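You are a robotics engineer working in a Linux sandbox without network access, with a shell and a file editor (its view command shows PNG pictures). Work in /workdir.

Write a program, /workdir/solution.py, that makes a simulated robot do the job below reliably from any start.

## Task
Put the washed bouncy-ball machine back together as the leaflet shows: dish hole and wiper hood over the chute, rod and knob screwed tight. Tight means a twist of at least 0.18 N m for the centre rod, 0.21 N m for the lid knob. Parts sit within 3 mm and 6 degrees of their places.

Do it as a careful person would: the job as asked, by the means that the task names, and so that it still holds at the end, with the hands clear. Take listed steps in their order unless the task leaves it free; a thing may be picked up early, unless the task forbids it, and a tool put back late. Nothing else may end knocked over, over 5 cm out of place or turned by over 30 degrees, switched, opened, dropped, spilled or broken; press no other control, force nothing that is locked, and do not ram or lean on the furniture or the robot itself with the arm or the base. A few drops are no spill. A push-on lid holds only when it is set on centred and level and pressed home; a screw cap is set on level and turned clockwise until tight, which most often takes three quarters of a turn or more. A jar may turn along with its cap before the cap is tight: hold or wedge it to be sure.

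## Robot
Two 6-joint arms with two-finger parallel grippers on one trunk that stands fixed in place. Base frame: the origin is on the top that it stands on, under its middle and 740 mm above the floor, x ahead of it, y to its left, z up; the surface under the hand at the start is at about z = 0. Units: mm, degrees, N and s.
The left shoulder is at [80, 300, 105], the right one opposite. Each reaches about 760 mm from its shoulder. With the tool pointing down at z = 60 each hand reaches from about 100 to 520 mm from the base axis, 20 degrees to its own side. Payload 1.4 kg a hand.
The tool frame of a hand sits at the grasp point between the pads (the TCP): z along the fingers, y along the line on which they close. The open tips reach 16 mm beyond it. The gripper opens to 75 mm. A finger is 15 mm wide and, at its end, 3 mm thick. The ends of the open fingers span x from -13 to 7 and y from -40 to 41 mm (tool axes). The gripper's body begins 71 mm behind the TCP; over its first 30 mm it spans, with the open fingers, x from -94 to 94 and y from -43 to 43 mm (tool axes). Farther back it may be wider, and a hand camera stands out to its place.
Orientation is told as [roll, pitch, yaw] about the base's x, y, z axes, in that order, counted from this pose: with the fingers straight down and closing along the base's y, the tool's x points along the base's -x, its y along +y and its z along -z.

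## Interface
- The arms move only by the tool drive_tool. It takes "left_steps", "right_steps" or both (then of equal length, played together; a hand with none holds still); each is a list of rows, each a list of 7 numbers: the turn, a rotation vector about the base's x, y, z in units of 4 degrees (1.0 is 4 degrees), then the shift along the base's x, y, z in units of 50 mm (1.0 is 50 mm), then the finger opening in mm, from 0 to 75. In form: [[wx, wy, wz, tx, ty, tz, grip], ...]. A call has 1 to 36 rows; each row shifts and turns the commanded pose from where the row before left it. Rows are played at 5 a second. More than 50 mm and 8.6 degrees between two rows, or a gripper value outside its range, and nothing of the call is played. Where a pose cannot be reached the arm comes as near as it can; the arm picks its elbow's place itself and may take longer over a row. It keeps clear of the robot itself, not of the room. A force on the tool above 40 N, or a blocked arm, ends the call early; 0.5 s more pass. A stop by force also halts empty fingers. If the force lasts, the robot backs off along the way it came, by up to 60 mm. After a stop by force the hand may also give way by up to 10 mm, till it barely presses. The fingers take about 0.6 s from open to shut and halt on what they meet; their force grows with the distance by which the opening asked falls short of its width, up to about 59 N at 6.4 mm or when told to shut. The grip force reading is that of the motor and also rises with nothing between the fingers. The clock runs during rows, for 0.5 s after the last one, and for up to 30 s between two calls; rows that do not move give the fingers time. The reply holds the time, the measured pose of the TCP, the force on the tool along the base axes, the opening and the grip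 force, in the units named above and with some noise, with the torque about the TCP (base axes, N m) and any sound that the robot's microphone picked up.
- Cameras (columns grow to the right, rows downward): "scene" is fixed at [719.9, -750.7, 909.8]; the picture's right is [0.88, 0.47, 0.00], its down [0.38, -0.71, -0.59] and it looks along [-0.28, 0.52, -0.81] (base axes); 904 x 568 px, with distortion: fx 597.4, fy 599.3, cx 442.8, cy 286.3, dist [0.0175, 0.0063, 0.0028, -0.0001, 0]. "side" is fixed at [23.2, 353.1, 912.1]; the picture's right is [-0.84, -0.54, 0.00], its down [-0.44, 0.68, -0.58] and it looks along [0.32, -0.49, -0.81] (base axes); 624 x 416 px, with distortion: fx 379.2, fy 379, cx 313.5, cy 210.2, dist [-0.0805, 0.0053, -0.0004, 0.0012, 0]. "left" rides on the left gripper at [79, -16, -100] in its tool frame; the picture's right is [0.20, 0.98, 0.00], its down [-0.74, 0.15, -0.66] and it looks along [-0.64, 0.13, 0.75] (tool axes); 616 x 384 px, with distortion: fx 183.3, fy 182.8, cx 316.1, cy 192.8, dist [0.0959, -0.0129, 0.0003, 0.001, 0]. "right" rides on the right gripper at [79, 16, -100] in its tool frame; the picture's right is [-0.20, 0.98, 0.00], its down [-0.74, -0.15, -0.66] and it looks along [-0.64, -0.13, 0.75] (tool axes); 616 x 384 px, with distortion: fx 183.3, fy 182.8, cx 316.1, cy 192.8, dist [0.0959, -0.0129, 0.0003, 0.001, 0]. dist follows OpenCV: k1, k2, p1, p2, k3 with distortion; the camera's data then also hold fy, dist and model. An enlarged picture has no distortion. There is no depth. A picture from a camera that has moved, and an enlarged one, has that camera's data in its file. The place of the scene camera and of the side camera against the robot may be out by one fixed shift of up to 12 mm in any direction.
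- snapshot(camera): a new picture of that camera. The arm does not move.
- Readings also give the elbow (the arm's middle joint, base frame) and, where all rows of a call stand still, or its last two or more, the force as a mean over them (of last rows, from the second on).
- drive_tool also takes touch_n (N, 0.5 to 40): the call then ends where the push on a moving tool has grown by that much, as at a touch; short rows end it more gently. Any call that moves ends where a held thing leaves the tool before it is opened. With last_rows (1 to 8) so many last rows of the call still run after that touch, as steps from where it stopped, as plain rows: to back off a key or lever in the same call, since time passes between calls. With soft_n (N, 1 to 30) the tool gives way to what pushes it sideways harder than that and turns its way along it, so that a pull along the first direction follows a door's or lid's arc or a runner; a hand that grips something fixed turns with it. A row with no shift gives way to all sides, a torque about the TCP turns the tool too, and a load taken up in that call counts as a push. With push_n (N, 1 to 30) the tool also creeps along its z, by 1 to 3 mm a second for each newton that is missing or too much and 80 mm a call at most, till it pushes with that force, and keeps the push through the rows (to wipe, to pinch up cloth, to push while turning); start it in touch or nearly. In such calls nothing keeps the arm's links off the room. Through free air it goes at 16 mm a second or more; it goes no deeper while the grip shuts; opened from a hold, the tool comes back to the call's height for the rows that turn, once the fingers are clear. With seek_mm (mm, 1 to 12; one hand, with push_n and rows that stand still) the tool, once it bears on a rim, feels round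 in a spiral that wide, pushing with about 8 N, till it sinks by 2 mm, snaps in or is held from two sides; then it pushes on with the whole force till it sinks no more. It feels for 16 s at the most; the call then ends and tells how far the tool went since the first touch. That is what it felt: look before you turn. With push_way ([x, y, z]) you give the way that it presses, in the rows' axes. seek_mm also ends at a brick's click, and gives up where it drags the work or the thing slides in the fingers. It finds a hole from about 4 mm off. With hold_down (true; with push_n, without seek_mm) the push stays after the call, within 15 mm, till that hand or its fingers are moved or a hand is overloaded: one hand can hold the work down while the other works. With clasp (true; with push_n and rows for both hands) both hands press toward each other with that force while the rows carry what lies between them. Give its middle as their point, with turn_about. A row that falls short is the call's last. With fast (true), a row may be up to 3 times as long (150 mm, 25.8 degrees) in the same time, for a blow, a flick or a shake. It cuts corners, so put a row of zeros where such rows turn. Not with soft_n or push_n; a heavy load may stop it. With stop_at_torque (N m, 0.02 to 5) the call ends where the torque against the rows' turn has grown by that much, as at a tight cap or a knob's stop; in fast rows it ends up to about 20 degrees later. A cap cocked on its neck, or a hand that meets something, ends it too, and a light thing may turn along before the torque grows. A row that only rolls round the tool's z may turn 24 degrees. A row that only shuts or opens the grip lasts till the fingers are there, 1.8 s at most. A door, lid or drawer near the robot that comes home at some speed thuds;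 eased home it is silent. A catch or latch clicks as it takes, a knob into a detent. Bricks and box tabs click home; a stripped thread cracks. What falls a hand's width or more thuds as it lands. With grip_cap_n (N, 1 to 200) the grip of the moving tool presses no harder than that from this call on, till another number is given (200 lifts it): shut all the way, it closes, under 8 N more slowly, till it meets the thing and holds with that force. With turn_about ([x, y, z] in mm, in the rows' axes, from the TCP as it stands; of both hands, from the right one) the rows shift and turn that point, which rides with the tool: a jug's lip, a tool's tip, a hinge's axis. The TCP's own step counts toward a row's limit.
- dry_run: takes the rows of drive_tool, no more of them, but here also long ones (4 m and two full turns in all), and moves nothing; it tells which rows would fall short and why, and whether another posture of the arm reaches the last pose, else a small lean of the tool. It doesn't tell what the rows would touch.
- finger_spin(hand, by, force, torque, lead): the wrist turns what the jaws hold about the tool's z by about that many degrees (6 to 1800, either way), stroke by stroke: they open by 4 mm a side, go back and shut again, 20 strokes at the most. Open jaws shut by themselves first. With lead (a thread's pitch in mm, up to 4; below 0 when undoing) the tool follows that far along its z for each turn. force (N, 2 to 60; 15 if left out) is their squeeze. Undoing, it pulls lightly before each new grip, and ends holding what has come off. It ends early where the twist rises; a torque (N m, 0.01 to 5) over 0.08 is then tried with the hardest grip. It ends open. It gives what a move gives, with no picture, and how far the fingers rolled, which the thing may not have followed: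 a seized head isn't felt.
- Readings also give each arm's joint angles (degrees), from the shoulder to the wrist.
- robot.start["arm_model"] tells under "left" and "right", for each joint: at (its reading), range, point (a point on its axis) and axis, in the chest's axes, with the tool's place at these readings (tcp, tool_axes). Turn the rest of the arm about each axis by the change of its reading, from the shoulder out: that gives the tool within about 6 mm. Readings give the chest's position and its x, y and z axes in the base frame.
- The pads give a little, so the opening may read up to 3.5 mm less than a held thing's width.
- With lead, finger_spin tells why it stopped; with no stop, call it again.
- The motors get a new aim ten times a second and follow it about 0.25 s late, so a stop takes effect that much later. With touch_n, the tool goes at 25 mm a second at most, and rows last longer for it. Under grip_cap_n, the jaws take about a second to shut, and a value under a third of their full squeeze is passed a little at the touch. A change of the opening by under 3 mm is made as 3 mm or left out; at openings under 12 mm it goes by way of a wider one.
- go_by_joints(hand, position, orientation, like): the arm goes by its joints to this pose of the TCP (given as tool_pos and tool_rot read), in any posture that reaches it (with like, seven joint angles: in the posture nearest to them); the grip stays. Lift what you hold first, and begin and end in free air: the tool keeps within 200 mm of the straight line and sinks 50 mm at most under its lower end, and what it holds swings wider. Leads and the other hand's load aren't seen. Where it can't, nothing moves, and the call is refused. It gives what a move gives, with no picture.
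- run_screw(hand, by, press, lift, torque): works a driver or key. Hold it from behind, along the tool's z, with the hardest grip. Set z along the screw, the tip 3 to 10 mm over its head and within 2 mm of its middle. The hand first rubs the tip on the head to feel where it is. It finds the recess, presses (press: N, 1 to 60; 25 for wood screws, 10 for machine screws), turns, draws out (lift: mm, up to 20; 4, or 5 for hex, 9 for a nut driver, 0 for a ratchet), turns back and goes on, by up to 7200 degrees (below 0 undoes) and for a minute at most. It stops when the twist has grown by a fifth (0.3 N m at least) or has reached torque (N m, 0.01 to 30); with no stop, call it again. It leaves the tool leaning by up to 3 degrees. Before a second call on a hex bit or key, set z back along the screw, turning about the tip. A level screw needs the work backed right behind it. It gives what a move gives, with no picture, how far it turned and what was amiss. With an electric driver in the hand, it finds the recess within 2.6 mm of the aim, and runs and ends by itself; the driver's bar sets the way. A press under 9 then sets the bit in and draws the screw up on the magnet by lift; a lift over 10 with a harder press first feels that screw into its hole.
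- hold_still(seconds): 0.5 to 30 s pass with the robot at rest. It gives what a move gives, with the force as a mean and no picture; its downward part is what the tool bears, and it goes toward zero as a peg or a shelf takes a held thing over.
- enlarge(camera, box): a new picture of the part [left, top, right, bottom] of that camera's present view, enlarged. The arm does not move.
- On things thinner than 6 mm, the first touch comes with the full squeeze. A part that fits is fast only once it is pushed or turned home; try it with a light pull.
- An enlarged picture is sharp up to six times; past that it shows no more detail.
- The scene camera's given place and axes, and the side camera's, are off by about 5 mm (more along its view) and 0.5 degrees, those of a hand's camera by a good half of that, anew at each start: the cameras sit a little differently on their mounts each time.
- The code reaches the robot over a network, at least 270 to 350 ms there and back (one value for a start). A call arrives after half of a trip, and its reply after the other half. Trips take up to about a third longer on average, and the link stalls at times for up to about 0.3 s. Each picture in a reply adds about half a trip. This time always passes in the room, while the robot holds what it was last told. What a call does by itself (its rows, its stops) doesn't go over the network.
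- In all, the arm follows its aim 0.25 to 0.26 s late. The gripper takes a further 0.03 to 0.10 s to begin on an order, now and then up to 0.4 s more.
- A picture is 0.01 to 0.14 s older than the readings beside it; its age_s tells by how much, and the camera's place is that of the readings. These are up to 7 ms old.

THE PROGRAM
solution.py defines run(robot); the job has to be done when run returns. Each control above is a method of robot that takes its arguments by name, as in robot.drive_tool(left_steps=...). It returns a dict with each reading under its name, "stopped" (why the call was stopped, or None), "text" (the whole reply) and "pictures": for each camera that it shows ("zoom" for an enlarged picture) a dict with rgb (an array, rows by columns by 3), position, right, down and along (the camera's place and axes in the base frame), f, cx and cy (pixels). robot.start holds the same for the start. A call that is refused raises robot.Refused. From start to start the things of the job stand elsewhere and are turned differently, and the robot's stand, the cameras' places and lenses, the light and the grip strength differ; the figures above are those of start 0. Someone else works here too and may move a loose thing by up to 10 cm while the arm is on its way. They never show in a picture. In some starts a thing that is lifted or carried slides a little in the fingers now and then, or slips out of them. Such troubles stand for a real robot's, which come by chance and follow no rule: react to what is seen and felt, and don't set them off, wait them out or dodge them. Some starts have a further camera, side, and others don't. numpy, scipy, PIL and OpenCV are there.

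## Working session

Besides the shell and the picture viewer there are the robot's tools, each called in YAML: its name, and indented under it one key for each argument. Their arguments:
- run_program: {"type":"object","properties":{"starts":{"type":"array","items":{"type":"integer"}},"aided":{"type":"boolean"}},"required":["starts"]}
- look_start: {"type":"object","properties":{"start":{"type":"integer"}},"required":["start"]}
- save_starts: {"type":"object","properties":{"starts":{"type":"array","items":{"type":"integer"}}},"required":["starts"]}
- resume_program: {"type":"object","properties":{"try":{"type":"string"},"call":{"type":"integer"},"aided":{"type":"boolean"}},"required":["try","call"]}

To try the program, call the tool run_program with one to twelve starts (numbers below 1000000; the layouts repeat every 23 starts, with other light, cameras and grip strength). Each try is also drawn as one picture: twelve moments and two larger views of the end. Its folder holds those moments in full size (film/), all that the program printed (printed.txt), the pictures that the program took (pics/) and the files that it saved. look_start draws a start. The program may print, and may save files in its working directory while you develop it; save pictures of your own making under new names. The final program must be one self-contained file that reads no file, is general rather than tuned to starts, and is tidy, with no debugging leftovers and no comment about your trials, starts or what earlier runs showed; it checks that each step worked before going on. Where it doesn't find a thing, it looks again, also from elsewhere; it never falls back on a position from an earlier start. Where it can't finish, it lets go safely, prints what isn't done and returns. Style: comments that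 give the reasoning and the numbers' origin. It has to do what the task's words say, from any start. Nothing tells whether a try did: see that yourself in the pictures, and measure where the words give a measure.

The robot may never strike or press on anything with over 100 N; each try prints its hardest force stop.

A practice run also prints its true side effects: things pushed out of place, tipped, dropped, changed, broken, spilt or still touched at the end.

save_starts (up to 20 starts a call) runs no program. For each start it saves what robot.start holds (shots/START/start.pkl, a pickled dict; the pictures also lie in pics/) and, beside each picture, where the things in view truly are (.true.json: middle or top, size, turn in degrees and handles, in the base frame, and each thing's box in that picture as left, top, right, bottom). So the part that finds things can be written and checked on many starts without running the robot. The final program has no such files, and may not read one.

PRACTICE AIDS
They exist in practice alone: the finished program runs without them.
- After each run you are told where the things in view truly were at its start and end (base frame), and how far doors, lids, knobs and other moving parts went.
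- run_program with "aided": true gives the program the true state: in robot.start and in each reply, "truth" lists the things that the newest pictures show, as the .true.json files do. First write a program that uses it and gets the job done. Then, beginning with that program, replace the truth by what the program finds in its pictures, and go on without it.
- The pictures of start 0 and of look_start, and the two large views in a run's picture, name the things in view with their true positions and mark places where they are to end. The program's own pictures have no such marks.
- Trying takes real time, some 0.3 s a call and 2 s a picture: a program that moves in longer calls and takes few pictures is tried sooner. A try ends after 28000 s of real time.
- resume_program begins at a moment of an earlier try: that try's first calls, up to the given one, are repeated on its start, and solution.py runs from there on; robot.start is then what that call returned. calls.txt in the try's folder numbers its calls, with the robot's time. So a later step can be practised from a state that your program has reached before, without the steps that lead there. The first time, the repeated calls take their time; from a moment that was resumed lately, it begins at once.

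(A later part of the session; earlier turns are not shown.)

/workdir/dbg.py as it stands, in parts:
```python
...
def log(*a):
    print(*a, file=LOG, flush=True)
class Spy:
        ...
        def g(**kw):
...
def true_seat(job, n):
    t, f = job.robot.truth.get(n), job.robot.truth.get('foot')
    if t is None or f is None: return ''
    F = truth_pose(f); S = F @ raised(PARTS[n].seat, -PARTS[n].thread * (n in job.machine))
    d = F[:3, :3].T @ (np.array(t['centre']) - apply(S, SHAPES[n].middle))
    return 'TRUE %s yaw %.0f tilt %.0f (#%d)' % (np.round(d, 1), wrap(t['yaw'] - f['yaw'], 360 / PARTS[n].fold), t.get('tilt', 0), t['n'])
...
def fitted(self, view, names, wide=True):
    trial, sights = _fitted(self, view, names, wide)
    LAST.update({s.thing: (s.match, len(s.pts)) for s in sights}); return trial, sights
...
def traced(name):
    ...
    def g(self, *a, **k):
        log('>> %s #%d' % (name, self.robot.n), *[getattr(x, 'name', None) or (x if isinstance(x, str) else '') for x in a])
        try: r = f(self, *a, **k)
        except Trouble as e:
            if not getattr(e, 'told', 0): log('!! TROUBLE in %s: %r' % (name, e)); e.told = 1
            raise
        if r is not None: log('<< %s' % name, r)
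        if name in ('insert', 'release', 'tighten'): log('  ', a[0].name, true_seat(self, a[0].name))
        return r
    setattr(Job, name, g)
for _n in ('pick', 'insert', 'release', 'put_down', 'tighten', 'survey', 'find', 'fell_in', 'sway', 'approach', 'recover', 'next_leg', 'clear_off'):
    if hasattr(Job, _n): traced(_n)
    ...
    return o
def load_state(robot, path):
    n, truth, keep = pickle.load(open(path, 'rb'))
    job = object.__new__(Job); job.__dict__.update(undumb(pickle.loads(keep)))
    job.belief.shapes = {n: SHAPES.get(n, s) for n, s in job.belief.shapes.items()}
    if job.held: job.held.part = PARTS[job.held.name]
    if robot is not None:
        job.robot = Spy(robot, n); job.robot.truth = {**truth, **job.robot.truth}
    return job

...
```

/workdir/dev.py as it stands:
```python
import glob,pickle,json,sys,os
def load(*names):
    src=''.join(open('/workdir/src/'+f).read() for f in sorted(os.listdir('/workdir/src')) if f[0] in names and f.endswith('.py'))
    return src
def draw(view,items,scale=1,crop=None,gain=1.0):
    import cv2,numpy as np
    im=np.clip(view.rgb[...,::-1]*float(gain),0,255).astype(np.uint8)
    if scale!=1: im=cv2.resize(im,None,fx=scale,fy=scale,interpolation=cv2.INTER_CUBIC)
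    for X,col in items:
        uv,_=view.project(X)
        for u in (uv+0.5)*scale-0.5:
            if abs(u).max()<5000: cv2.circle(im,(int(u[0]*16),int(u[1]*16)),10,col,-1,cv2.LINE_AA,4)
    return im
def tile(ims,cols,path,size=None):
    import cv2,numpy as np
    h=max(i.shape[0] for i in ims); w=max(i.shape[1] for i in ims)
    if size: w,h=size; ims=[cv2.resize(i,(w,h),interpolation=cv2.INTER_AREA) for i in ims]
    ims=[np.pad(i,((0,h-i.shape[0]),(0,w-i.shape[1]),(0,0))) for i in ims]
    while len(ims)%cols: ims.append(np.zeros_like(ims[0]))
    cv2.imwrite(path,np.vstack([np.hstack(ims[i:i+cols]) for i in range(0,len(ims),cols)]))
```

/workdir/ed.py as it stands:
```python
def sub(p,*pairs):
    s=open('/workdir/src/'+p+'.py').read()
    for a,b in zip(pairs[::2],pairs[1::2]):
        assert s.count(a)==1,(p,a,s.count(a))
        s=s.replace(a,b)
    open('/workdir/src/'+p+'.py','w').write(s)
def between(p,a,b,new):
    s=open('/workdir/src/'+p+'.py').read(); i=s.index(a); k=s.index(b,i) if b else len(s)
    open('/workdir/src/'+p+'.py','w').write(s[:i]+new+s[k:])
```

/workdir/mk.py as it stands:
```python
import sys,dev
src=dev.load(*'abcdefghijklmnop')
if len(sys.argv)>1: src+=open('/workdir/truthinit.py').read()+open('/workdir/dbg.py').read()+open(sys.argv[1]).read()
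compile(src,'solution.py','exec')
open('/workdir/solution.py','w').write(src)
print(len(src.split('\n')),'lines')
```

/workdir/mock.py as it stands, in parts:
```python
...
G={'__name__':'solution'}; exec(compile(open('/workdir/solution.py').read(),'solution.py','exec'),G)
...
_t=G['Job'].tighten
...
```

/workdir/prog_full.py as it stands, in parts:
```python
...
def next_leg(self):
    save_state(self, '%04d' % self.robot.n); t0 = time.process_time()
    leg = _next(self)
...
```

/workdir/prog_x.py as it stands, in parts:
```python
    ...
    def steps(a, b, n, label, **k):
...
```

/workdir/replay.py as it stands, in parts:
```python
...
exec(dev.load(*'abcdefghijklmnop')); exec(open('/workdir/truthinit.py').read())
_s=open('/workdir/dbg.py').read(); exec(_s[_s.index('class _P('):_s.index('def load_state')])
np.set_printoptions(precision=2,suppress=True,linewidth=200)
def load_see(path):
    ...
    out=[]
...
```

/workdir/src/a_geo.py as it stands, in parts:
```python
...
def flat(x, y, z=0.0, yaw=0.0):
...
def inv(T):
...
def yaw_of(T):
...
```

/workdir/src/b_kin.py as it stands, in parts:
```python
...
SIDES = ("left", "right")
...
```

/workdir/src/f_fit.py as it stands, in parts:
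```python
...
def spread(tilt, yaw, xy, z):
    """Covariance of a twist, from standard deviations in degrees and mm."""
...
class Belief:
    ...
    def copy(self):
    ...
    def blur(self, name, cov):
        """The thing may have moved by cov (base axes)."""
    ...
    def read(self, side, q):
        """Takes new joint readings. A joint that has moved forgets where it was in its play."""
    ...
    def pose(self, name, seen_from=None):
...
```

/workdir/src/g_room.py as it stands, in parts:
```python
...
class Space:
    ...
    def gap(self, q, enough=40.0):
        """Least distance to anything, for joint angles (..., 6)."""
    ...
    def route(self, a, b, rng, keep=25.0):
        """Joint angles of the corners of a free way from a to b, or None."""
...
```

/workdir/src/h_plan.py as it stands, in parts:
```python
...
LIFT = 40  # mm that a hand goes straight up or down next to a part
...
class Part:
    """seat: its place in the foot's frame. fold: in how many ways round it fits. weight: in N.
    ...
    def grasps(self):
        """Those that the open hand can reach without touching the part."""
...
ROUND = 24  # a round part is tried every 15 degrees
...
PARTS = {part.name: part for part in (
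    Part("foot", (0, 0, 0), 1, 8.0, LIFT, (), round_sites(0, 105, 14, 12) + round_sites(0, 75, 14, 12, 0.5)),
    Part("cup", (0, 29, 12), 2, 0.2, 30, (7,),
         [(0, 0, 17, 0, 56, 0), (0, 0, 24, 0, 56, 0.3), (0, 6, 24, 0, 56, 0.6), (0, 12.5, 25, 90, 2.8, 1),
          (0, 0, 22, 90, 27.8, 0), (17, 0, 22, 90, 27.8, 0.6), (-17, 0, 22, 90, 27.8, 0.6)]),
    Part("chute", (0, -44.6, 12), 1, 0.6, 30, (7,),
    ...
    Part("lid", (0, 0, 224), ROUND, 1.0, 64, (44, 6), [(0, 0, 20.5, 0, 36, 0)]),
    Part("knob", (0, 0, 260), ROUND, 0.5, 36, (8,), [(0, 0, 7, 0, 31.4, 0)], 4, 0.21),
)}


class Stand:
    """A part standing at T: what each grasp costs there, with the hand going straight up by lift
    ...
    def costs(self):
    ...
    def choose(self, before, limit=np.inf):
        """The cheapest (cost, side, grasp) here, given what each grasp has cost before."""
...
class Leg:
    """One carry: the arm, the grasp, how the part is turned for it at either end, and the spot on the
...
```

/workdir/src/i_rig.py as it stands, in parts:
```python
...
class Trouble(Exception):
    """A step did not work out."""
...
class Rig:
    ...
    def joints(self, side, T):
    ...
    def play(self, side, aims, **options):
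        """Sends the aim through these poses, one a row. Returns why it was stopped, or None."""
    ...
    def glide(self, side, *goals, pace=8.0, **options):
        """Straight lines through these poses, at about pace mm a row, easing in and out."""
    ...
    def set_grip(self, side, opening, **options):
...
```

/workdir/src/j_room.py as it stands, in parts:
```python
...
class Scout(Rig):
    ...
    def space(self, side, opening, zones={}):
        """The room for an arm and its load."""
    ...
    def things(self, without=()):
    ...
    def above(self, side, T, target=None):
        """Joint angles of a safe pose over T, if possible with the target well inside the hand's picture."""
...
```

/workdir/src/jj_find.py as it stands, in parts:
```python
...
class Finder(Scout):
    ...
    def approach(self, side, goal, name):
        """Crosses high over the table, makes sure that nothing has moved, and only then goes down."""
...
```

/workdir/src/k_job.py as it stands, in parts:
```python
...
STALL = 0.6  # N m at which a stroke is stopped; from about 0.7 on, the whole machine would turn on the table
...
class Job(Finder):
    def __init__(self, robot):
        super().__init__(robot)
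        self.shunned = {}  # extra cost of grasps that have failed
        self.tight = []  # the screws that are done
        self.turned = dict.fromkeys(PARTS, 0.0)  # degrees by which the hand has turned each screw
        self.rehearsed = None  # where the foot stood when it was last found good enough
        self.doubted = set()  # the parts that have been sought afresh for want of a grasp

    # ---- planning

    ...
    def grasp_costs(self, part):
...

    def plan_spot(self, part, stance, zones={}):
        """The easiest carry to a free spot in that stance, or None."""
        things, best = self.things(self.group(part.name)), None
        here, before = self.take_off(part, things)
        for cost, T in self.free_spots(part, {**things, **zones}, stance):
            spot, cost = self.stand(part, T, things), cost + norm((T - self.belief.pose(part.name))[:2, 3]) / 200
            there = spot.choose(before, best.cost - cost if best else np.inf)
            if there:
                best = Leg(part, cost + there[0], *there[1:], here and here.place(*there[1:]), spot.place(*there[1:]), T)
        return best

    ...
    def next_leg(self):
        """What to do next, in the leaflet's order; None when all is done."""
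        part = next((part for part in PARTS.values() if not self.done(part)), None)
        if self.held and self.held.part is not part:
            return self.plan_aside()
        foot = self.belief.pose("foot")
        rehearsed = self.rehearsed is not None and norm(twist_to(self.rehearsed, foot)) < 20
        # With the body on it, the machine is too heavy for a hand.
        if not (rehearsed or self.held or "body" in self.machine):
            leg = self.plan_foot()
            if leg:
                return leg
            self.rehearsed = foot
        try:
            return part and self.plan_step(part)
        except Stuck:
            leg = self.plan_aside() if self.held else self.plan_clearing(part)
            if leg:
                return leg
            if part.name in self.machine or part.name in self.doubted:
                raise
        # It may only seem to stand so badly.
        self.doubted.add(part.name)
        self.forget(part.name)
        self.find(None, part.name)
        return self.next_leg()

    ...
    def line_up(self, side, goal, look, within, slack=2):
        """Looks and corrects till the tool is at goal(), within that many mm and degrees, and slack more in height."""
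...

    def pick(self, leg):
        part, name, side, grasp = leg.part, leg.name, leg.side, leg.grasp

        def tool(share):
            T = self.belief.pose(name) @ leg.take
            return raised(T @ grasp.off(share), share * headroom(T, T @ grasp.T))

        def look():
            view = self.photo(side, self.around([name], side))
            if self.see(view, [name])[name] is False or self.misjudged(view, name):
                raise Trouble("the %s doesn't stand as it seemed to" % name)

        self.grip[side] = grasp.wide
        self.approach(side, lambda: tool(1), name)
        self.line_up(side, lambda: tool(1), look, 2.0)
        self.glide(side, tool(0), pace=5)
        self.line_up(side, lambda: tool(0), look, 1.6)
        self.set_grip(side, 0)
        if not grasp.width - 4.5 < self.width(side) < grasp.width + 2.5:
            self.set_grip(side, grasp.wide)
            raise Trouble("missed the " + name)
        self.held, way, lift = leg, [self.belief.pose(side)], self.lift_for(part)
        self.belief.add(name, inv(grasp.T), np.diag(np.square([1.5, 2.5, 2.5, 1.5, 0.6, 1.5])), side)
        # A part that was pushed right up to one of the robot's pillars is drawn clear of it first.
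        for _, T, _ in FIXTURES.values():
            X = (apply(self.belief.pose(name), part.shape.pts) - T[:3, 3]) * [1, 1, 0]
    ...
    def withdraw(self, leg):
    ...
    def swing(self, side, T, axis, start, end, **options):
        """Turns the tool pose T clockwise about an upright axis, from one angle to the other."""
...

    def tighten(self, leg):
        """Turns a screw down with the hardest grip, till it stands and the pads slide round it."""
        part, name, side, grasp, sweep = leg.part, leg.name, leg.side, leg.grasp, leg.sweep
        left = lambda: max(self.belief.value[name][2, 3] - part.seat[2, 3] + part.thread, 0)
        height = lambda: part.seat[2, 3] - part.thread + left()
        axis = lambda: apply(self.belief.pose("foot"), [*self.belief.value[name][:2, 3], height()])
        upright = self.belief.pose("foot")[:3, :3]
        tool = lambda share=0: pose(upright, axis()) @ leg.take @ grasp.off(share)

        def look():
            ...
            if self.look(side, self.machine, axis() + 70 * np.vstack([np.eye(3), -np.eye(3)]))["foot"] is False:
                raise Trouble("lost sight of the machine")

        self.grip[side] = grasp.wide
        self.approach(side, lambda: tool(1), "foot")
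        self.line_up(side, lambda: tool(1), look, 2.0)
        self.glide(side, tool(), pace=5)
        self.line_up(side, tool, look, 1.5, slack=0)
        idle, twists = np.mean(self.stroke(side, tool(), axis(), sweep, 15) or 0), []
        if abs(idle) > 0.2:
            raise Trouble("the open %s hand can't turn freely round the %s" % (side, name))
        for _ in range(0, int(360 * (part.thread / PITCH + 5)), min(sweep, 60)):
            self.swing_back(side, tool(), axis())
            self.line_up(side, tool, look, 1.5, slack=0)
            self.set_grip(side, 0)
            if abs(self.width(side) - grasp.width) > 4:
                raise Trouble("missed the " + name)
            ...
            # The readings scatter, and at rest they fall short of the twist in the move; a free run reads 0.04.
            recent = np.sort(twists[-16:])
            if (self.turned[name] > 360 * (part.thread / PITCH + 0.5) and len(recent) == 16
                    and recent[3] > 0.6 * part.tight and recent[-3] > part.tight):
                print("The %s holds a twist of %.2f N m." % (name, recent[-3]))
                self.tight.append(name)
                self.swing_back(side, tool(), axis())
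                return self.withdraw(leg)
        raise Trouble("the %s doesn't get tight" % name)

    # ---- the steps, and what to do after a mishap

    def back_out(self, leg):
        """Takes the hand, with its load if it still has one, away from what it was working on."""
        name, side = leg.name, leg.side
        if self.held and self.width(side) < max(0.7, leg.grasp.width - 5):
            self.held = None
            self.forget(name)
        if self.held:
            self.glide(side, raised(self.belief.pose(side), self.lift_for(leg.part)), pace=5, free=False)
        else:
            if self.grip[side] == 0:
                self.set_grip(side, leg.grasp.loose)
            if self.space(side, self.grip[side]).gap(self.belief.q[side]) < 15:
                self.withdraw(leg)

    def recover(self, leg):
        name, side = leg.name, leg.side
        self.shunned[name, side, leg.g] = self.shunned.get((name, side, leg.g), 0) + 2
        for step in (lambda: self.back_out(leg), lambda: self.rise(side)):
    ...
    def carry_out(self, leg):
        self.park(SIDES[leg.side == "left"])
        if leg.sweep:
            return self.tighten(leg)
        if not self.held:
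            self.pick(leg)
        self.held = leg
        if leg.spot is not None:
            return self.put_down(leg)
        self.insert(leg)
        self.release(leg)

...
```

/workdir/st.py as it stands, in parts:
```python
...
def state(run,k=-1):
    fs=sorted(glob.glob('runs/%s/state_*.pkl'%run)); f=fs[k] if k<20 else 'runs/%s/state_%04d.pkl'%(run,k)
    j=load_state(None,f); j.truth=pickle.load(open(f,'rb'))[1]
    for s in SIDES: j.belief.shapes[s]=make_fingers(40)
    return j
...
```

```bash
cd /workdir; cat > /tmp/t.py <<'EOF'
exec(open('ed.py').read())
sub('h_plan','''    Part("knob", (0, 0, 260), ROUND, 0.5, 36, (8,), [(0, 0, 7, 0, 31.4, 0)], 4, 0.21),
)}
''','''    Part("knob", (0, 0, 260), ROUND, 0.5, 36, (8,), [(0, 0, 7, 0, 31.4, 0)], 4, 0.21),
)}
# Under the tight rod the wiper is taken by its hood or its tail, where the pads can't undo the rod.
CLAMPED = Part("wiper", (0, 0, 130), 1, 0.2, LIFT, (), [(0, -32, 7, 0, 44, 0), (0, 31, 7, 0, 15.8, 0.5)])
''')
sub('k_job',
'''        self.doubted = set()  # the parts that have been sought afresh for want of a grasp
''','''        self.doubted = set()  # the parts that have been sought afresh for want of a grasp
        self.squarings = 3  # how many more times the wiper may be turned back
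''',
'''    def plan_spot(self, part, stance, zones={}):''','''    def plan_squaring(self):
        """A grip for turning the wiper back, if the rod has dragged it toward the end of its play; or None."""
        if self.squarings and abs(yaw_of(self.belief.value["wiper"])) > 3:
            stand = self.stand(CLAMPED, self.belief.pose("wiper"), self.things(["wiper"]))
            best = stand.choose(self.grasp_costs(CLAMPED))
            return best and Leg(CLAMPED, *best, np.eye(4))
        return None

    def plan_spot(self, part, stance, zones={}):''',
'''            self.rehearsed = foot
        try:
''','''            self.rehearsed = foot
        leg = part is PARTS["globe"] and not self.held and self.plan_squaring()
        if leg:
            return leg
        try:
''',
'''    def pick(self, leg):
        part, name, side, grasp''','''    def reach(self, leg, target, tool, look, within, slack=2):
        """Brings the open hand to tool(0) by way of tool(1), with an eye on the target."""
        self.grip[leg.side] = leg.grasp.wide
        self.approach(leg.side, lambda: tool(1), target)
        self.line_up(leg.side, lambda: tool(1), look, 2.0)
        self.glide(leg.side, tool(0), pace=5)
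        self.line_up(leg.side, lambda: tool(0), look, within, slack)

    def pick(self, leg):
        part, name, side, grasp''',
'''        self.grip[side] = grasp.wide
        self.approach(side, lambda: tool(1), name)
        self.line_up(side, lambda: tool(1), look, 2.0)
        self.glide(side, tool(0), pace=5)
        self.line_up(side, lambda: tool(0), look, 1.6)
''','''        self.reach(leg, name, tool, look, 1.6)
''',
'''    def tighten(self, leg):
''','''    def look_in(self, side):
        """A look round the latest screw. It goes down, and it shakes the parts under it in their play."""
        *under, screw = self.machine[-3:]
        self.belief.blur(screw, spread(0.05, 0, 0.05, 0.4))
        for name in under:
            self.belief.blur(name, spread(0.15, 0.3, 0.25, 0.1))
        self.belief.blur("foot", spread(0.02, 0.5, 0.3, 0.02))
        X = self.belief.pose(screw)[:3, 3] + 70 * np.vstack([np.eye(3), -np.eye(3)])
        if self.look(side, self.machine, X)["foot"] is False:
            raise Trouble("lost sight of the machine")

    def tighten(self, leg):
''')
between('k_job','''
        def look():
            # The screw goes down''','''        idle, twists = np.mean''','''        look = lambda: self.look_in(side)
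        self.reach(leg, "foot", tool, look, 1.5, slack=0)
''')
sub('k_job','''        raise Trouble("the %s doesn't get tight" % name)
''','''        raise Trouble("the %s doesn't get tight" % name)

    def square_up(self, leg):
        """Turns the wiper back to the middle of its play, whose ends are too near the 6 degrees allowed."""
        side, self.squarings = leg.side, self.squarings - 1
        self.reach(leg, "foot", lambda share: self.belief.pose("wiper") @ leg.grasp.off(share), lambda: self.look_in(side), 1.5)
        self.set_grip(side, 0)
        T, off, turned = self.belief.pose(side), yaw_of(self.belief.value["wiper"]), 0
        # The soft arm falls short by a few degrees, so it is led on in small steps.
        for end in off + np.sign(off) * np.arange(0, 8, 1.5):
            stopped = self.swing(side, T, self.belief.pose("wiper")[:3, 3], -turned, end, stop_at_torque=STALL)
            turned = yaw_of(self.belief.pose(side) @ inv(T))
            if stopped or abs(turned) > abs(off) - 0.5:
                break
        self.set_grip(side, leg.grasp.wide)
        self.belief.value["wiper"] = self.belief.value["wiper"] @ flat(0, 0, 0, 0.7 * turned)
        self.belief.blur("wiper", spread(0.1, 3, 0.2, 0.1))
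        self.look_in(side)
        self.withdraw(leg)
        self.look_in(side)
''',
'''            return self.tighten(leg)
''','''            return self.tighten(leg)
        if leg.part is CLAMPED:
            return self.square_up(leg)
''')
EOF
python3 - < /tmp/t.py; grep -n "def approach" -A48 src/jj_find.py; cat mock.py | head -150
```

```text
347:    def approach(self, side, goal, name):
348-        """Crosses high over the table, makes sure that nothing has moved, and only then goes down."""
349-        target = self.belief.pose(name)[:3, 3] if name else goal()[:3, 3] * [1, 1, 0]
350-        lookout = self.above(side, goal(), target)
351-        self.rise(side)
352-        if lookout is not None:
353-            self.travel(side, lookout, wary=True)
354-        self.look_round(side, name, target)
355-        self.park(SIDES[side == "left"])
356-        self.travel(side, self.joints(side, goal()))
"""Crash test: python3 mock.py START  -- runs solution.py against a perfect blind robot."""
import sys,os,pickle,json,glob,numpy as np
os.makedirs('/tmp/mock',exist_ok=True); os.chdir('/tmp/mock')
G={'__name__':'solution'}; exec(compile(open('/workdir/solution.py').read(),'solution.py','exec'),G)
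S=int(sys.argv[1])
class Robot:
    class Refused(Exception): pass
    def __init__(s):
        s.start=pickle.load(open(f'/workdir/shots/{S}/start.pkl','rb')); tr={}
        for f in glob.glob(f'/workdir/shots/{S}/pics/*.true.json'):
            for t in json.load(open(f))['things']: tr[t['name']]=t
        s.start['truth']=list(tr.values()); s.r={k:v for k,v in s.start.items() if k not in('pictures','truth')}; s.r.update(stopped=None,text='')
        s.T={x:G['tool_of'](x,s.r) for x in G['SIDES']}
        s.told={c:G['View'](c,p).told for c,p in s.start['pictures'].items()}
        s.m={x:G['inv'](s.T[x])@s.told[x] for x in G['SIDES']}
    def drive_tool(s,**k):
        for x in G['SIDES']:
            rows=k.get(x+'_steps')
            if not rows: continue
            assert len(rows)<=36
            for r in rows:
                d=np.array(r[:6])*[4,4,4,50,50,50]
                assert np.linalg.norm(d[:3])<8.6 and np.linalg.norm(d[3:])<50,d
                s.T[x]=G['twisted'](s.T[x],d,s.T[x][:3,3]+k.get('turn_about',0))
            T=s.T[x].copy(); j=G['JOB'][0]
            if j.holds(x):
                P=T@j.belief.value[j.held.name]; S_=j.belief.pose('foot')@j.held.part.seat
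                floor=S_[2,3] if np.linalg.norm((P-S_)[:2,3])<20 and j.held.name!='foot' else 0
                T[2,3]+=max(0,floor-P[2,3])
            s.r[x+'_wrist_torque']=[0,0,.5*(rows[-1][6]==0)]
            s.r[x+'_tool_pos']=list(T[:3,3].round(1)); s.r[x+'_tool_rot']=list(G['Rotation'].from_matrix(s.T[x][:3,:3]@G['TOOL_DOWN']).as_euler('xyz',degrees=True).round(1))
            s.r[x+'_width']=rows[-1][6] or G['HELD'][0]; s.r['t']+=len(rows)/5+.8
        return dict(s.r)
    def hold_still(s,**k): return dict(s.r)
    def enlarge(s,camera,box):
        p=s.start['pictures'][camera]; T=s.T[camera]@s.m[camera] if camera in s.m else s.told[camera]
        h,w=p['rgb'].shape[:2]; z=w/(box[2]-box[0]); assert box[2]>box[0] and box[3]>box[1] and box[0]>=0 and box[2]<=w and box[3]<=h,box
        return {'pictures':{'zoom':dict(rgb=np.full((h,w,3),128,np.uint8),f=p['f']*z,cx=(p['cx']-box[0])*z,cy=(p['cy']-box[1])*z,position=T[:3,3],right=T[:3,0],down=T[:3,1],along=T[:3,2])},'text':''}
G['HELD']=[0]; G['JOB']=[0]
_init=G['Job'].__init__
def init(self,r):
    G['JOB'][0]=self; _init(self,r)
G['Job'].__init__=init
_t=G['Job'].tighten
def tighten(self,leg):
    G['HELD'][0]=leg.grasp.width-1; return _t(self,leg)
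G['Job'].tighten=tighten
G['Job'].seated=lambda s,p,short=0:True; G['Job'].sway=lambda *a:None
_pick=G['Job'].pick
def pick(self,leg,*a,**k):
    G['HELD'][0]=leg.grasp.width-1; return _pick(self,leg,*a,**k)
G['Job'].pick=pick
G['SAVE']['pics']=False; G['save_state']=lambda *a:0
G['SEEN']=G['SURE']=-1
if not os.environ.get('SURVEY'):
    def survey(self):
        self.wake(); G['init_truth'](self,self.robot.truth.values())
    G['Job'].survey=survey
G['run'](Robot())
```

```bash
cd /workdir; python3 - <<'EOF'
s=open('mock.py').read()
s=s.replace("""    G['HELD'][0]=leg.grasp.width-1; return _t(self,leg)
""","""    G['HELD'][0]=leg.grasp.width-1; _t(self,leg)
    if leg.name=='rod': self.belief.value['wiper']=self.belief.value['wiper']@G['flat'](0,0,0,-5)
""")
open('mock.py','w').write(s)
s=open('dbg.py').read()
s=s.replace("'tighten', 'survey'","'tighten', 'square_up', 'survey'").replace("if name in ('insert', 'release', 'tighten')","if name in ('insert', 'release', 'tighten', 'square_up')")
s=s.replace("log('  ', a[0].name, true_seat(self, a[0].name))","log('  ', a[0].name, true_seat(self, a[0].name), 'belief yaw %.1f' % yaw_of(self.belief.value[a[0].name]))")
open('dbg.py','w').write(s)
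EOF
python3 mk.py prog_full.py; (python3 mock.py 13 > /tmp/mock.out 2>&1 &)
cat > /tmp/t.py <<'EOF'
from replay import *
for run,nums in (('032_start163',(755,760)),('032_start170',(689,694)),('032_start164',(714,722)),('032_start166',(594,602))):
    for n in nums:
        b0,views,names,truth=load_see('runs/%s/v/%04d.pkl'%(run,n)); out=[]
        for off in (0,3,5,7,-5):
            b=b0.copy(); b.value['wiper']=b.value['wiper']@flat(0,0,0,off); b.blur('wiper',spread(0.1,3,0.2,0.1))
            t,s=b.fitted(views,names); y1=yaw_of(t.value['wiper'])
            t.blur('wiper',spread(0.15,0.3,0.25,0.1)); t,s=t.fitted(views,names)
            out.append('%.1f->%.1f,%.1f'%(yaw_of(b.value['wiper']),y1,yaw_of(t.value['wiper'])))
        print(run,n,out)
EOF
python3 - < /tmp/t.py
```

```text
2712 lines
032_start163 755 ['-4.6->-4.1,-4.2', '-1.6->-4.1,-4.2', '0.4->-4.0,-4.1', '2.4->1.1,-0.7', '-9.6->-6.2,-4.7']
032_start163 760 ['-4.4->-4.4,-4.5', '-1.4->-4.3,-4.4', '0.6->-3.0,-3.8', '2.6->2.3,3.0', '-9.4->-5.6,-4.8']
032_start170 689 ['-4.8->-5.0,-5.0', '-1.8->-5.0,-5.0', '0.2->-4.8,-4.9', '2.2->-3.5,-4.7', '-9.8->-5.1,-5.0']
032_start170 694 ['-4.9->-4.4,-4.4', '-1.9->-4.4,-4.4', '0.1->-4.4,-4.4', '2.1->-3.9,-4.3', '-9.9->-4.5,-4.5']
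032_start164 714 ['-4.3->-4.5,-4.5', '-1.3->-4.5,-4.5', '0.7->-4.4,-4.5', '2.7->-4.4,-4.5', '-9.3->-4.6,-4.6']
032_start164 722 ['-4.4->-4.6,-4.6', '-1.4->-4.6,-4.6', '0.6->-4.5,-4.6', '2.6->-4.5,-4.6', '-9.4->-4.7,-4.7']
032_start166 594 ['-4.4->-5.3,-5.5', '-1.4->-5.0,-5.3', '0.6->-5.0,-5.3', '2.6->-4.9,-5.3', '-9.4->-5.5,-5.6']
032_start166 602 ['-4.8->-5.3,-5.4', '-1.8->-5.2,-5.3', '0.2->-5.0,-5.2', '2.2->-4.9,-5.2', '-9.8->-5.4,-5.4']
```

```bash
cd /workdir; python3 - <<'EOF'
exec(open('ed.py').read())
sub('k_job','flat(0, 0, 0, 0.7 * turned)','flat(0, 0, 0, turned)')
EOF
sleep 330; cat /tmp/mock.out; grep -A30 ">> square_up" /tmp/mock/log.txt | cut -c1-170 | head -70
```

```text
>> square_up #597 wiper
>> approach #597 left  foot
  #598 t1222 driv l n14  [np.float64(269.9), np.float64(409.9), np.float64(339.9)] F [0.3, 0.6, -1.4] M [0, 0, 0.0] w 62  
  #599 t1225 driv l n9  [np.float64(285.1), np.float64(493.8), np.float64(344.9)] F [0.3, 0.6, -1.4] M [0, 0, 0.0] w 62  
 see #600 scene 1.4s foot 0.00/174 ; body 0.00/166; dish 0.00/437; whee 0.00/305; wipe 0.00/396; rod 0.00/253 
  #601 t1229 driv l n19  [np.float64(254.7), np.float64(467.8), np.float64(184.8)] F [0.3, 0.6, -1.4] M [0, 0, 0.0] w 62  
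 see #602 left 1.1s foot 0.00/0 ; dish 0.00/34; rod 0.00/164 
  #603 t1232 driv l n12  [np.float64(254.8), np.float64(467.7), np.float64(144.9)] F [0.3, 0.6, -1.4] M [0, 0, 0.0] w 62  
 see #604 left 0.5s foot 0.00/0 ; body 0.00/37; dish 0.00/81 
  #605 t1234 driv l n3  [np.float64(254.8), np.float64(467.7), np.float64(144.9)] F [0.3, 0.6, -1.4] M [0, 0, 0.5] w 25  
  #606 t1236 driv l n5 {'stop_at_torque': 0.6} [np.float64(252.8), np.float64(467.8), np.float64(144.9)] F [0.3, 0.6, -1.4] M [0, 0, 0.5] w 25  
  #607 t1237 driv l n3  [np.float64(252.8), np.float64(467.8), np.float64(144.9)] F [0.3, 0.6, -1.4] M [0, 0, 0.0] w 62.0  
 see #608 left 0.5s foot 0.00/0 ; body 0.00/39; dish 0.00/80 
  #609 t1240 driv l n10  [np.float64(252.8), np.float64(467.7), np.float64(184.9)] F [0.3, 0.6, -1.4] M [0, 0, 0.0] w 62.0  
 see #610 left 0.9s foot 0.00/0 ; dish 0.00/34; rod 0.00/166 
   wiper TRUE [-158.3  -93.9 -129.5] yaw 149 tilt 0 (#0) belief yaw -1.5
>> next_leg #610
<< next_leg <solution.Leg object at 0x7fd8e955fed0>
== LEG #610 globe left g 6 lean 52 low 82 w 4 cost 3.3 seat 0s
>> pick #610 globe
>> approach #610 left  globe
!! TROUBLE in approach: Trouble('no free way for the left arm')
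>> recover #610 globe
  #611 t1243 driv l n10  [np.float64(252.8), np.float64(451.2), np.float64(221.6)] F [0.3, 0.6, -1.4] M [0, 0, 0.0] w 22  
 see #612 scene 0.7s glob 0.00/1000  
 see #613 scene 1.5s foot 0.00/174 ; body 0.00/142; dish 0.00/284; whee 0.00/187; wipe 0.00/263 
>> next_leg #613
<< next_leg <solution.Leg object at 0x7fd8e955fa70>
== LEG #613 globe left g 13 lean 52 low 82 w 4 cost 3.3 seat 0s
>> pick #613 globe
>> approach #613 left  globe
```

```bash
cd /workdir; grep "== LEG" /tmp/mock/log.txt | tail -8; cat /tmp/mock.out; cat > /tmp/t.py <<'EOF'
from replay import *
_s=open('/workdir/dbg.py').read(); exec(_s[_s.index('def load_state'):])
part=CLAMPED
for d in sorted(glob.glob('runs/032_*'))+sorted(glob.glob('runs/029_*'))+sorted(glob.glob('runs/027_*'))+sorted(glob.glob('runs/026_*')):
    for f in sorted(glob.glob(d+'/state_*.pkl')):
        job=load_state(None,f)
        if job.tight==['rod']: break
    else: continue
    stand=job.stand(part,job.belief.pose('wiper'),job.things(['wiper']))
    own={s:np.array([g.cost for g in part.grasps]) for s in SIDES}
    c=stand.costs(); ways=sorted((c[s][g]+own[s][g],s,g) for s in SIDES for g in range(len(part.grasps)))
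    desc=lambda w:'%.1f %s lean%d w%.0f'%(w[0],w[1][0],part.grasps[w[2]].lean,part.grasps[w[2]].width)
    F=job.belief.pose('foot')
    print(d[5:],F[:2,3].round(),'%.0f'%yaw_of(F),[desc(w) for w in ways if np.isfinite(w[0])][:4])
EOF
python3 - < /tmp/t.py
```

```text
== LEG #610 globe left g 6 lean 52 low 82 w 4 cost 3.3 seat 0s
== LEG #613 globe left g 13 lean 52 low 82 w 4 cost 3.3 seat 0s
== LEG #615 globe left g 22 lean 60 low 87 w 4 cost 3.3 seat 0s
== LEG #617 globe left g 31 lean 60 low 87 w 4 cost 3.3 seat 0s
== LEG #620 globe left g 41 lean 60 low 91 w 4 cost 4.8 seat 2s
== LEG #654 lid left g 9 lean 52 low 20.5 w 36 cost 1.6 seat 0s
== LEG #696 knob left g 9 lean 44 low 7 w 31.4 cost 2.6 seat 0s
== LEG #726 knob left g 12 lean 68 low 7 w 31.4 cost 2.1 sweep 65 0s
032_start163 [278. -18.] -87 ['2.2 r lean44 w44', '2.2 l lean44 w44', '2.7 r lean52 w44', '2.7 l lean52 w44']
032_start164 [374.  88.] 89 ['2.1 l lean44 w16', '2.4 l lean52 w16', '2.4 r lean52 w16', '2.7 r lean60 w16']
032_start165 [ 368. -187.] -179 ['2.6 l lean52 w44', '3.3 r lean76 w44', '3.7 l lean60 w44', '3.9 r lean44 w16']
032_start166 [298. -85.] -180 ['2.0 l lean44 w44', '2.1 r lean44 w16', '2.4 r lean52 w16', '2.6 l lean52 w44']
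032_start167 [312.  61.] -87 ['2.2 l lean44 w44', '2.7 r lean52 w44', '2.7 l lean52 w44', '2.8 r lean44 w44']
032_start168 [337. 243.] -61 ['2.2 l lean44 w44', '2.3 l lean36 w44', '2.6 l lean52 w44', '3.9 r lean60 w44']
032_start169 [ 286. -165.] 75 ['1.9 l lean44 w16', '2.1 r lean44 w16', '2.2 l lean52 w16', '2.6 r lean52 w16']
032_start170 [315.  53.] -97 ['2.1 l lean44 w44', '2.6 l lean52 w44', '3.7 l lean60 w44', '5.0 r lean52 w44']
032_start171 [316. -37.] -92 ['2.1 r lean44 w44', '2.1 l lean44 w44', '2.6 r lean52 w44', '2.6 l lean52 w44']
032_start172 [ 308. -109.] 29 ['2.0 l lean44 w16', '2.3 l lean52 w16', '2.7 l lean76 w44', '2.9 l lean60 w16']
032_start173 [311. -73.] -1 ['2.0 l lean44 w16', '2.1 r lean44 w44', '2.3 l lean52 w16', '2.6 r lean52 w44']
032_start174 [230. 415.] 148 ['2.0 l lean44 w16', '2.3 l lean52 w16', '2.7 l lean76 w44', '2.7 l lean60 w16']
029_start151 [241. 419.] 92 ['2.2 l lean44 w16', '2.6 l lean52 w16', '2.7 l lean76 w44', '3.9 l lean60 w16']
029_start152 [318.  55.] 27 ['2.0 l lean44 w16', '2.2 r lean44 w44', '2.2 l lean52 w16', '2.7 r lean52 w44']
029_start153 [ 314. -210.] -126 ['2.0 l lean44 w44', '2.5 l lean52 w44', '3.2 l lean60 w44', '3.8 r lean44 w44']
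029_start154 [329. -45.] 98 ['2.0 l lean44 w16', '2.0 r lean44 w16', '2.3 l lean52 w16', '2.3 r lean52 w16']
029_start155 [263.  16.] 180 ['2.0 r lean44 w16', '2.1 l lean44 w44', '2.3 r lean52 w16', '2.6 l lean52 w44']
029_start157 [ 331. -119.] -0 ['2.0 l lean44 w16', '2.1 r lean44 w44', '2.3 l lean52 w16', '2.6 r lean52 w44']
029_start158 [268. -99.] 82 ['1.9 l lean44 w16', '2.2 l lean52 w16', '2.7 l lean60 w16', '2.8 l lean76 w44']
029_start159 [275. -87.] -105 ['2.2 l lean44 w44', '2.7 l lean52 w44', '4.0 l lean60 w44', '4.3 r lean44 w44']
029_start160 [308. 181.] 179 ['1.9 r lean44 w16', '2.2 r lean52 w16', '2.6 r lean76 w44', '2.8 r lean60 w16']
029_start161 [ 285. -194.] -120 ['2.0 l lean44 w44', '2.5 l lean52 w44', '3.2 l lean60 w44', '4.1 r lean44 w44']
029_start162 [240. -48.] 29 ['2.0 l lean44 w16', '2.3 l lean52 w16', '2.7 l lean60 w16', '2.8 l lean76 w44']
027_start127 [323. -80.] 170 ['2.0 r lean44 w16', '2.2 l lean44 w44', '2.2 r lean52 w16', '2.6 r lean60 w16']
027_start129 [336.  12.] 85 ['2.0 r lean44 w16', '2.0 l lean44 w16', '2.3 r lean52 w16', '2.3 l lean52 w16']
027_start131 [334. -50.] 99 ['2.0 l lean44 w16', '2.0 r lean44 w16', '2.3 l lean52 w16', '2.3 r lean52 w16']
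027_start132 [267.  21.] -180 ['2.0 r lean44 w16', '2.1 l lean44 w44', '2.3 r lean52 w16', '2.6 l lean52 w44']
027_start133 [ 299. -220.] -90 ['2.0 r lean44 w44', '2.6 r lean52 w44', '3.6 r lean60 w44', '6.0 r lean68 w44']
027_start134 [ 318. -135.] 98 ['1.9 r lean44 w16', '2.2 r lean52 w16', '2.6 r lean76 w44', '2.6 l lean76 w44']
027_start136 [281. -93.] -104 ['2.1 l lean44 w44', '2.6 l lean52 w44', '3.6 l lean60 w44', '4.3 r lean44 w44']
027_start137 [319. 191.] -95 ['2.1 l lean44 w44', '2.6 l lean52 w44', '3.7 l lean60 w44', '4.9 l lean36 w44']
027_start138 [ 287. -194.] -120 ['1.9 l lean44 w44', '2.4 l lean52 w44', '3.1 l lean60 w44', '4.0 r lean44 w44']
026_start115 [ 349. -126.] -120 ['2.3 l lean44 w44', '2.7 l lean52 w44', '4.1 l lean60 w44', '4.6 r lean44 w44']
026_start116 [238. -48.] 29 ['2.0 l lean44 w16', '2.2 l lean52 w16', '2.7 l lean60 w16', '2.7 l lean76 w44']
026_start117 [280.  -9.] -87 ['2.2 l lean36 w44', '2.3 r lean44 w44', '2.3 l lean44 w44', '2.4 r lean36 w44']
026_start118 [375.  83.] 89 ['2.2 l lean44 w16', '2.5 l lean52 w16', '2.9 l lean60 w16', '2.9 r lean60 w16']
026_start119 [ 372. -184.] -179 ['2.7 l lean52 w44', '3.3 r lean76 w44', '3.9 r lean44 w16', '4.2 l lean60 w44']
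026_start120 [302. -91.] -178 ['2.0 r lean44 w16', '2.3 r lean52 w16', '2.4 l lean44 w44', '2.9 r lean60 w16']
026_start122 [333. 227.] -61 ['2.1 l lean44 w44', '2.6 l lean52 w44', '3.8 l lean36 w44', '3.8 l lean60 w44']
026_start123 [338. -94.] 73 ['2.0 r lean44 w16', '2.0 l lean44 w16', '2.3 r lean52 w16', '2.3 l lean52 w16']
026_start124 [323.  50.] -97 ['2.1 l lean44 w44', '2.6 l lean52 w44', '3.8 l lean60 w44', '5.1 l lean36 w44']
026_start125 [318. -34.] -91 ['2.1 r lean36 w44', '2.4 r lean44 w44', '2.4 l lean44 w44', '2.4 l lean36 w44']
026_start126 [ 316. -174.] 20 ['2.0 l lean44 w16', '2.3 l lean52 w16', '2.8 l lean60 w16', '2.8 l lean76 w44']
```

```bash
cd /workdir; python3 - <<'EOF'
exec(open('ed.py').read())
sub('k_job','''            best = stand.choose(self.grasp_costs(CLAMPED))
''','''            steep = np.array([g.lean <= 60 for g in CLAMPED.grasps])  # a flatter hand would hide the wiper from its camera
            best = stand.choose({side: np.where(steep, cost, np.inf) for side, cost in self.grasp_costs(CLAMPED).items()})
''')
EOF
cat /tmp/mock.out; python3 mk.py prog_full.py; cat > /tmp/t.py <<'EOF'
from replay import *
_s=open('/workdir/dbg.py').read(); exec(_s[_s.index('def load_state'):])
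for d in sorted(glob.glob('runs/032_*')):
    for f in sorted(glob.glob(d+'/state_*.pkl')):
        job=load_state(None,f)
        if job.tight==['rod']: break
    job.squarings=3
    leg=job.next_leg()
    # can the arm get away after withdrawing, with the grip of the next part?
    T=job.belief.pose('wiper')@leg.grasp.off(1); q=job.joints(leg.side,T); job.belief.read(leg.side,q); job.grip[leg.side]=22.
    job.reply[leg.side+'_width']=leg.grasp.wide
    sp=job.space(leg.side,22.); up=job.above(leg.side,T)
    print(d[5:],leg.name,leg.side,leg.grasp.lean,leg.grasp.width,'gap %.1f'%sp.gap(q), up is not None and [sp.route(q,up,job.rng,k) is not None for k in (25,10)])
EOF
python3 - < /tmp/t.py
```

```text
2713 lines
032_start163 wiper right 44 44 gap -134.1 [True, True]
032_start164 wiper left 44 15.8 gap -12.5 [True, True]
032_start165 wiper left 52 44 gap 14.1 [True, True]
032_start166 wiper left 44 44 gap 17.8 [True, True]
032_start167 wiper left 44 44 gap -24.9 [True, True]
032_start168 wiper left 44 44 gap 22.2 [True, True]
032_start169 wiper left 44 15.8 gap 21.0 [True, True]
032_start170 wiper left 44 44 gap 21.8 [True, True]
032_start171 wiper right 44 44 gap 17.1 [True, True]
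032_start172 wiper left 44 15.8 gap 18.3 [True, True]
032_start173 wiper left 44 15.8 gap 16.4 [True, True]
032_start174 wiper left 44 15.8 gap 20.9 [True, True]
<stdin>:13: DeprecationWarning: Conversion of an array with ndim > 0 to a scalar is deprecated, and will error in future. Ensure you extract a single element from your array before performing this operation. (Deprecated NumPy 1.25.)
```

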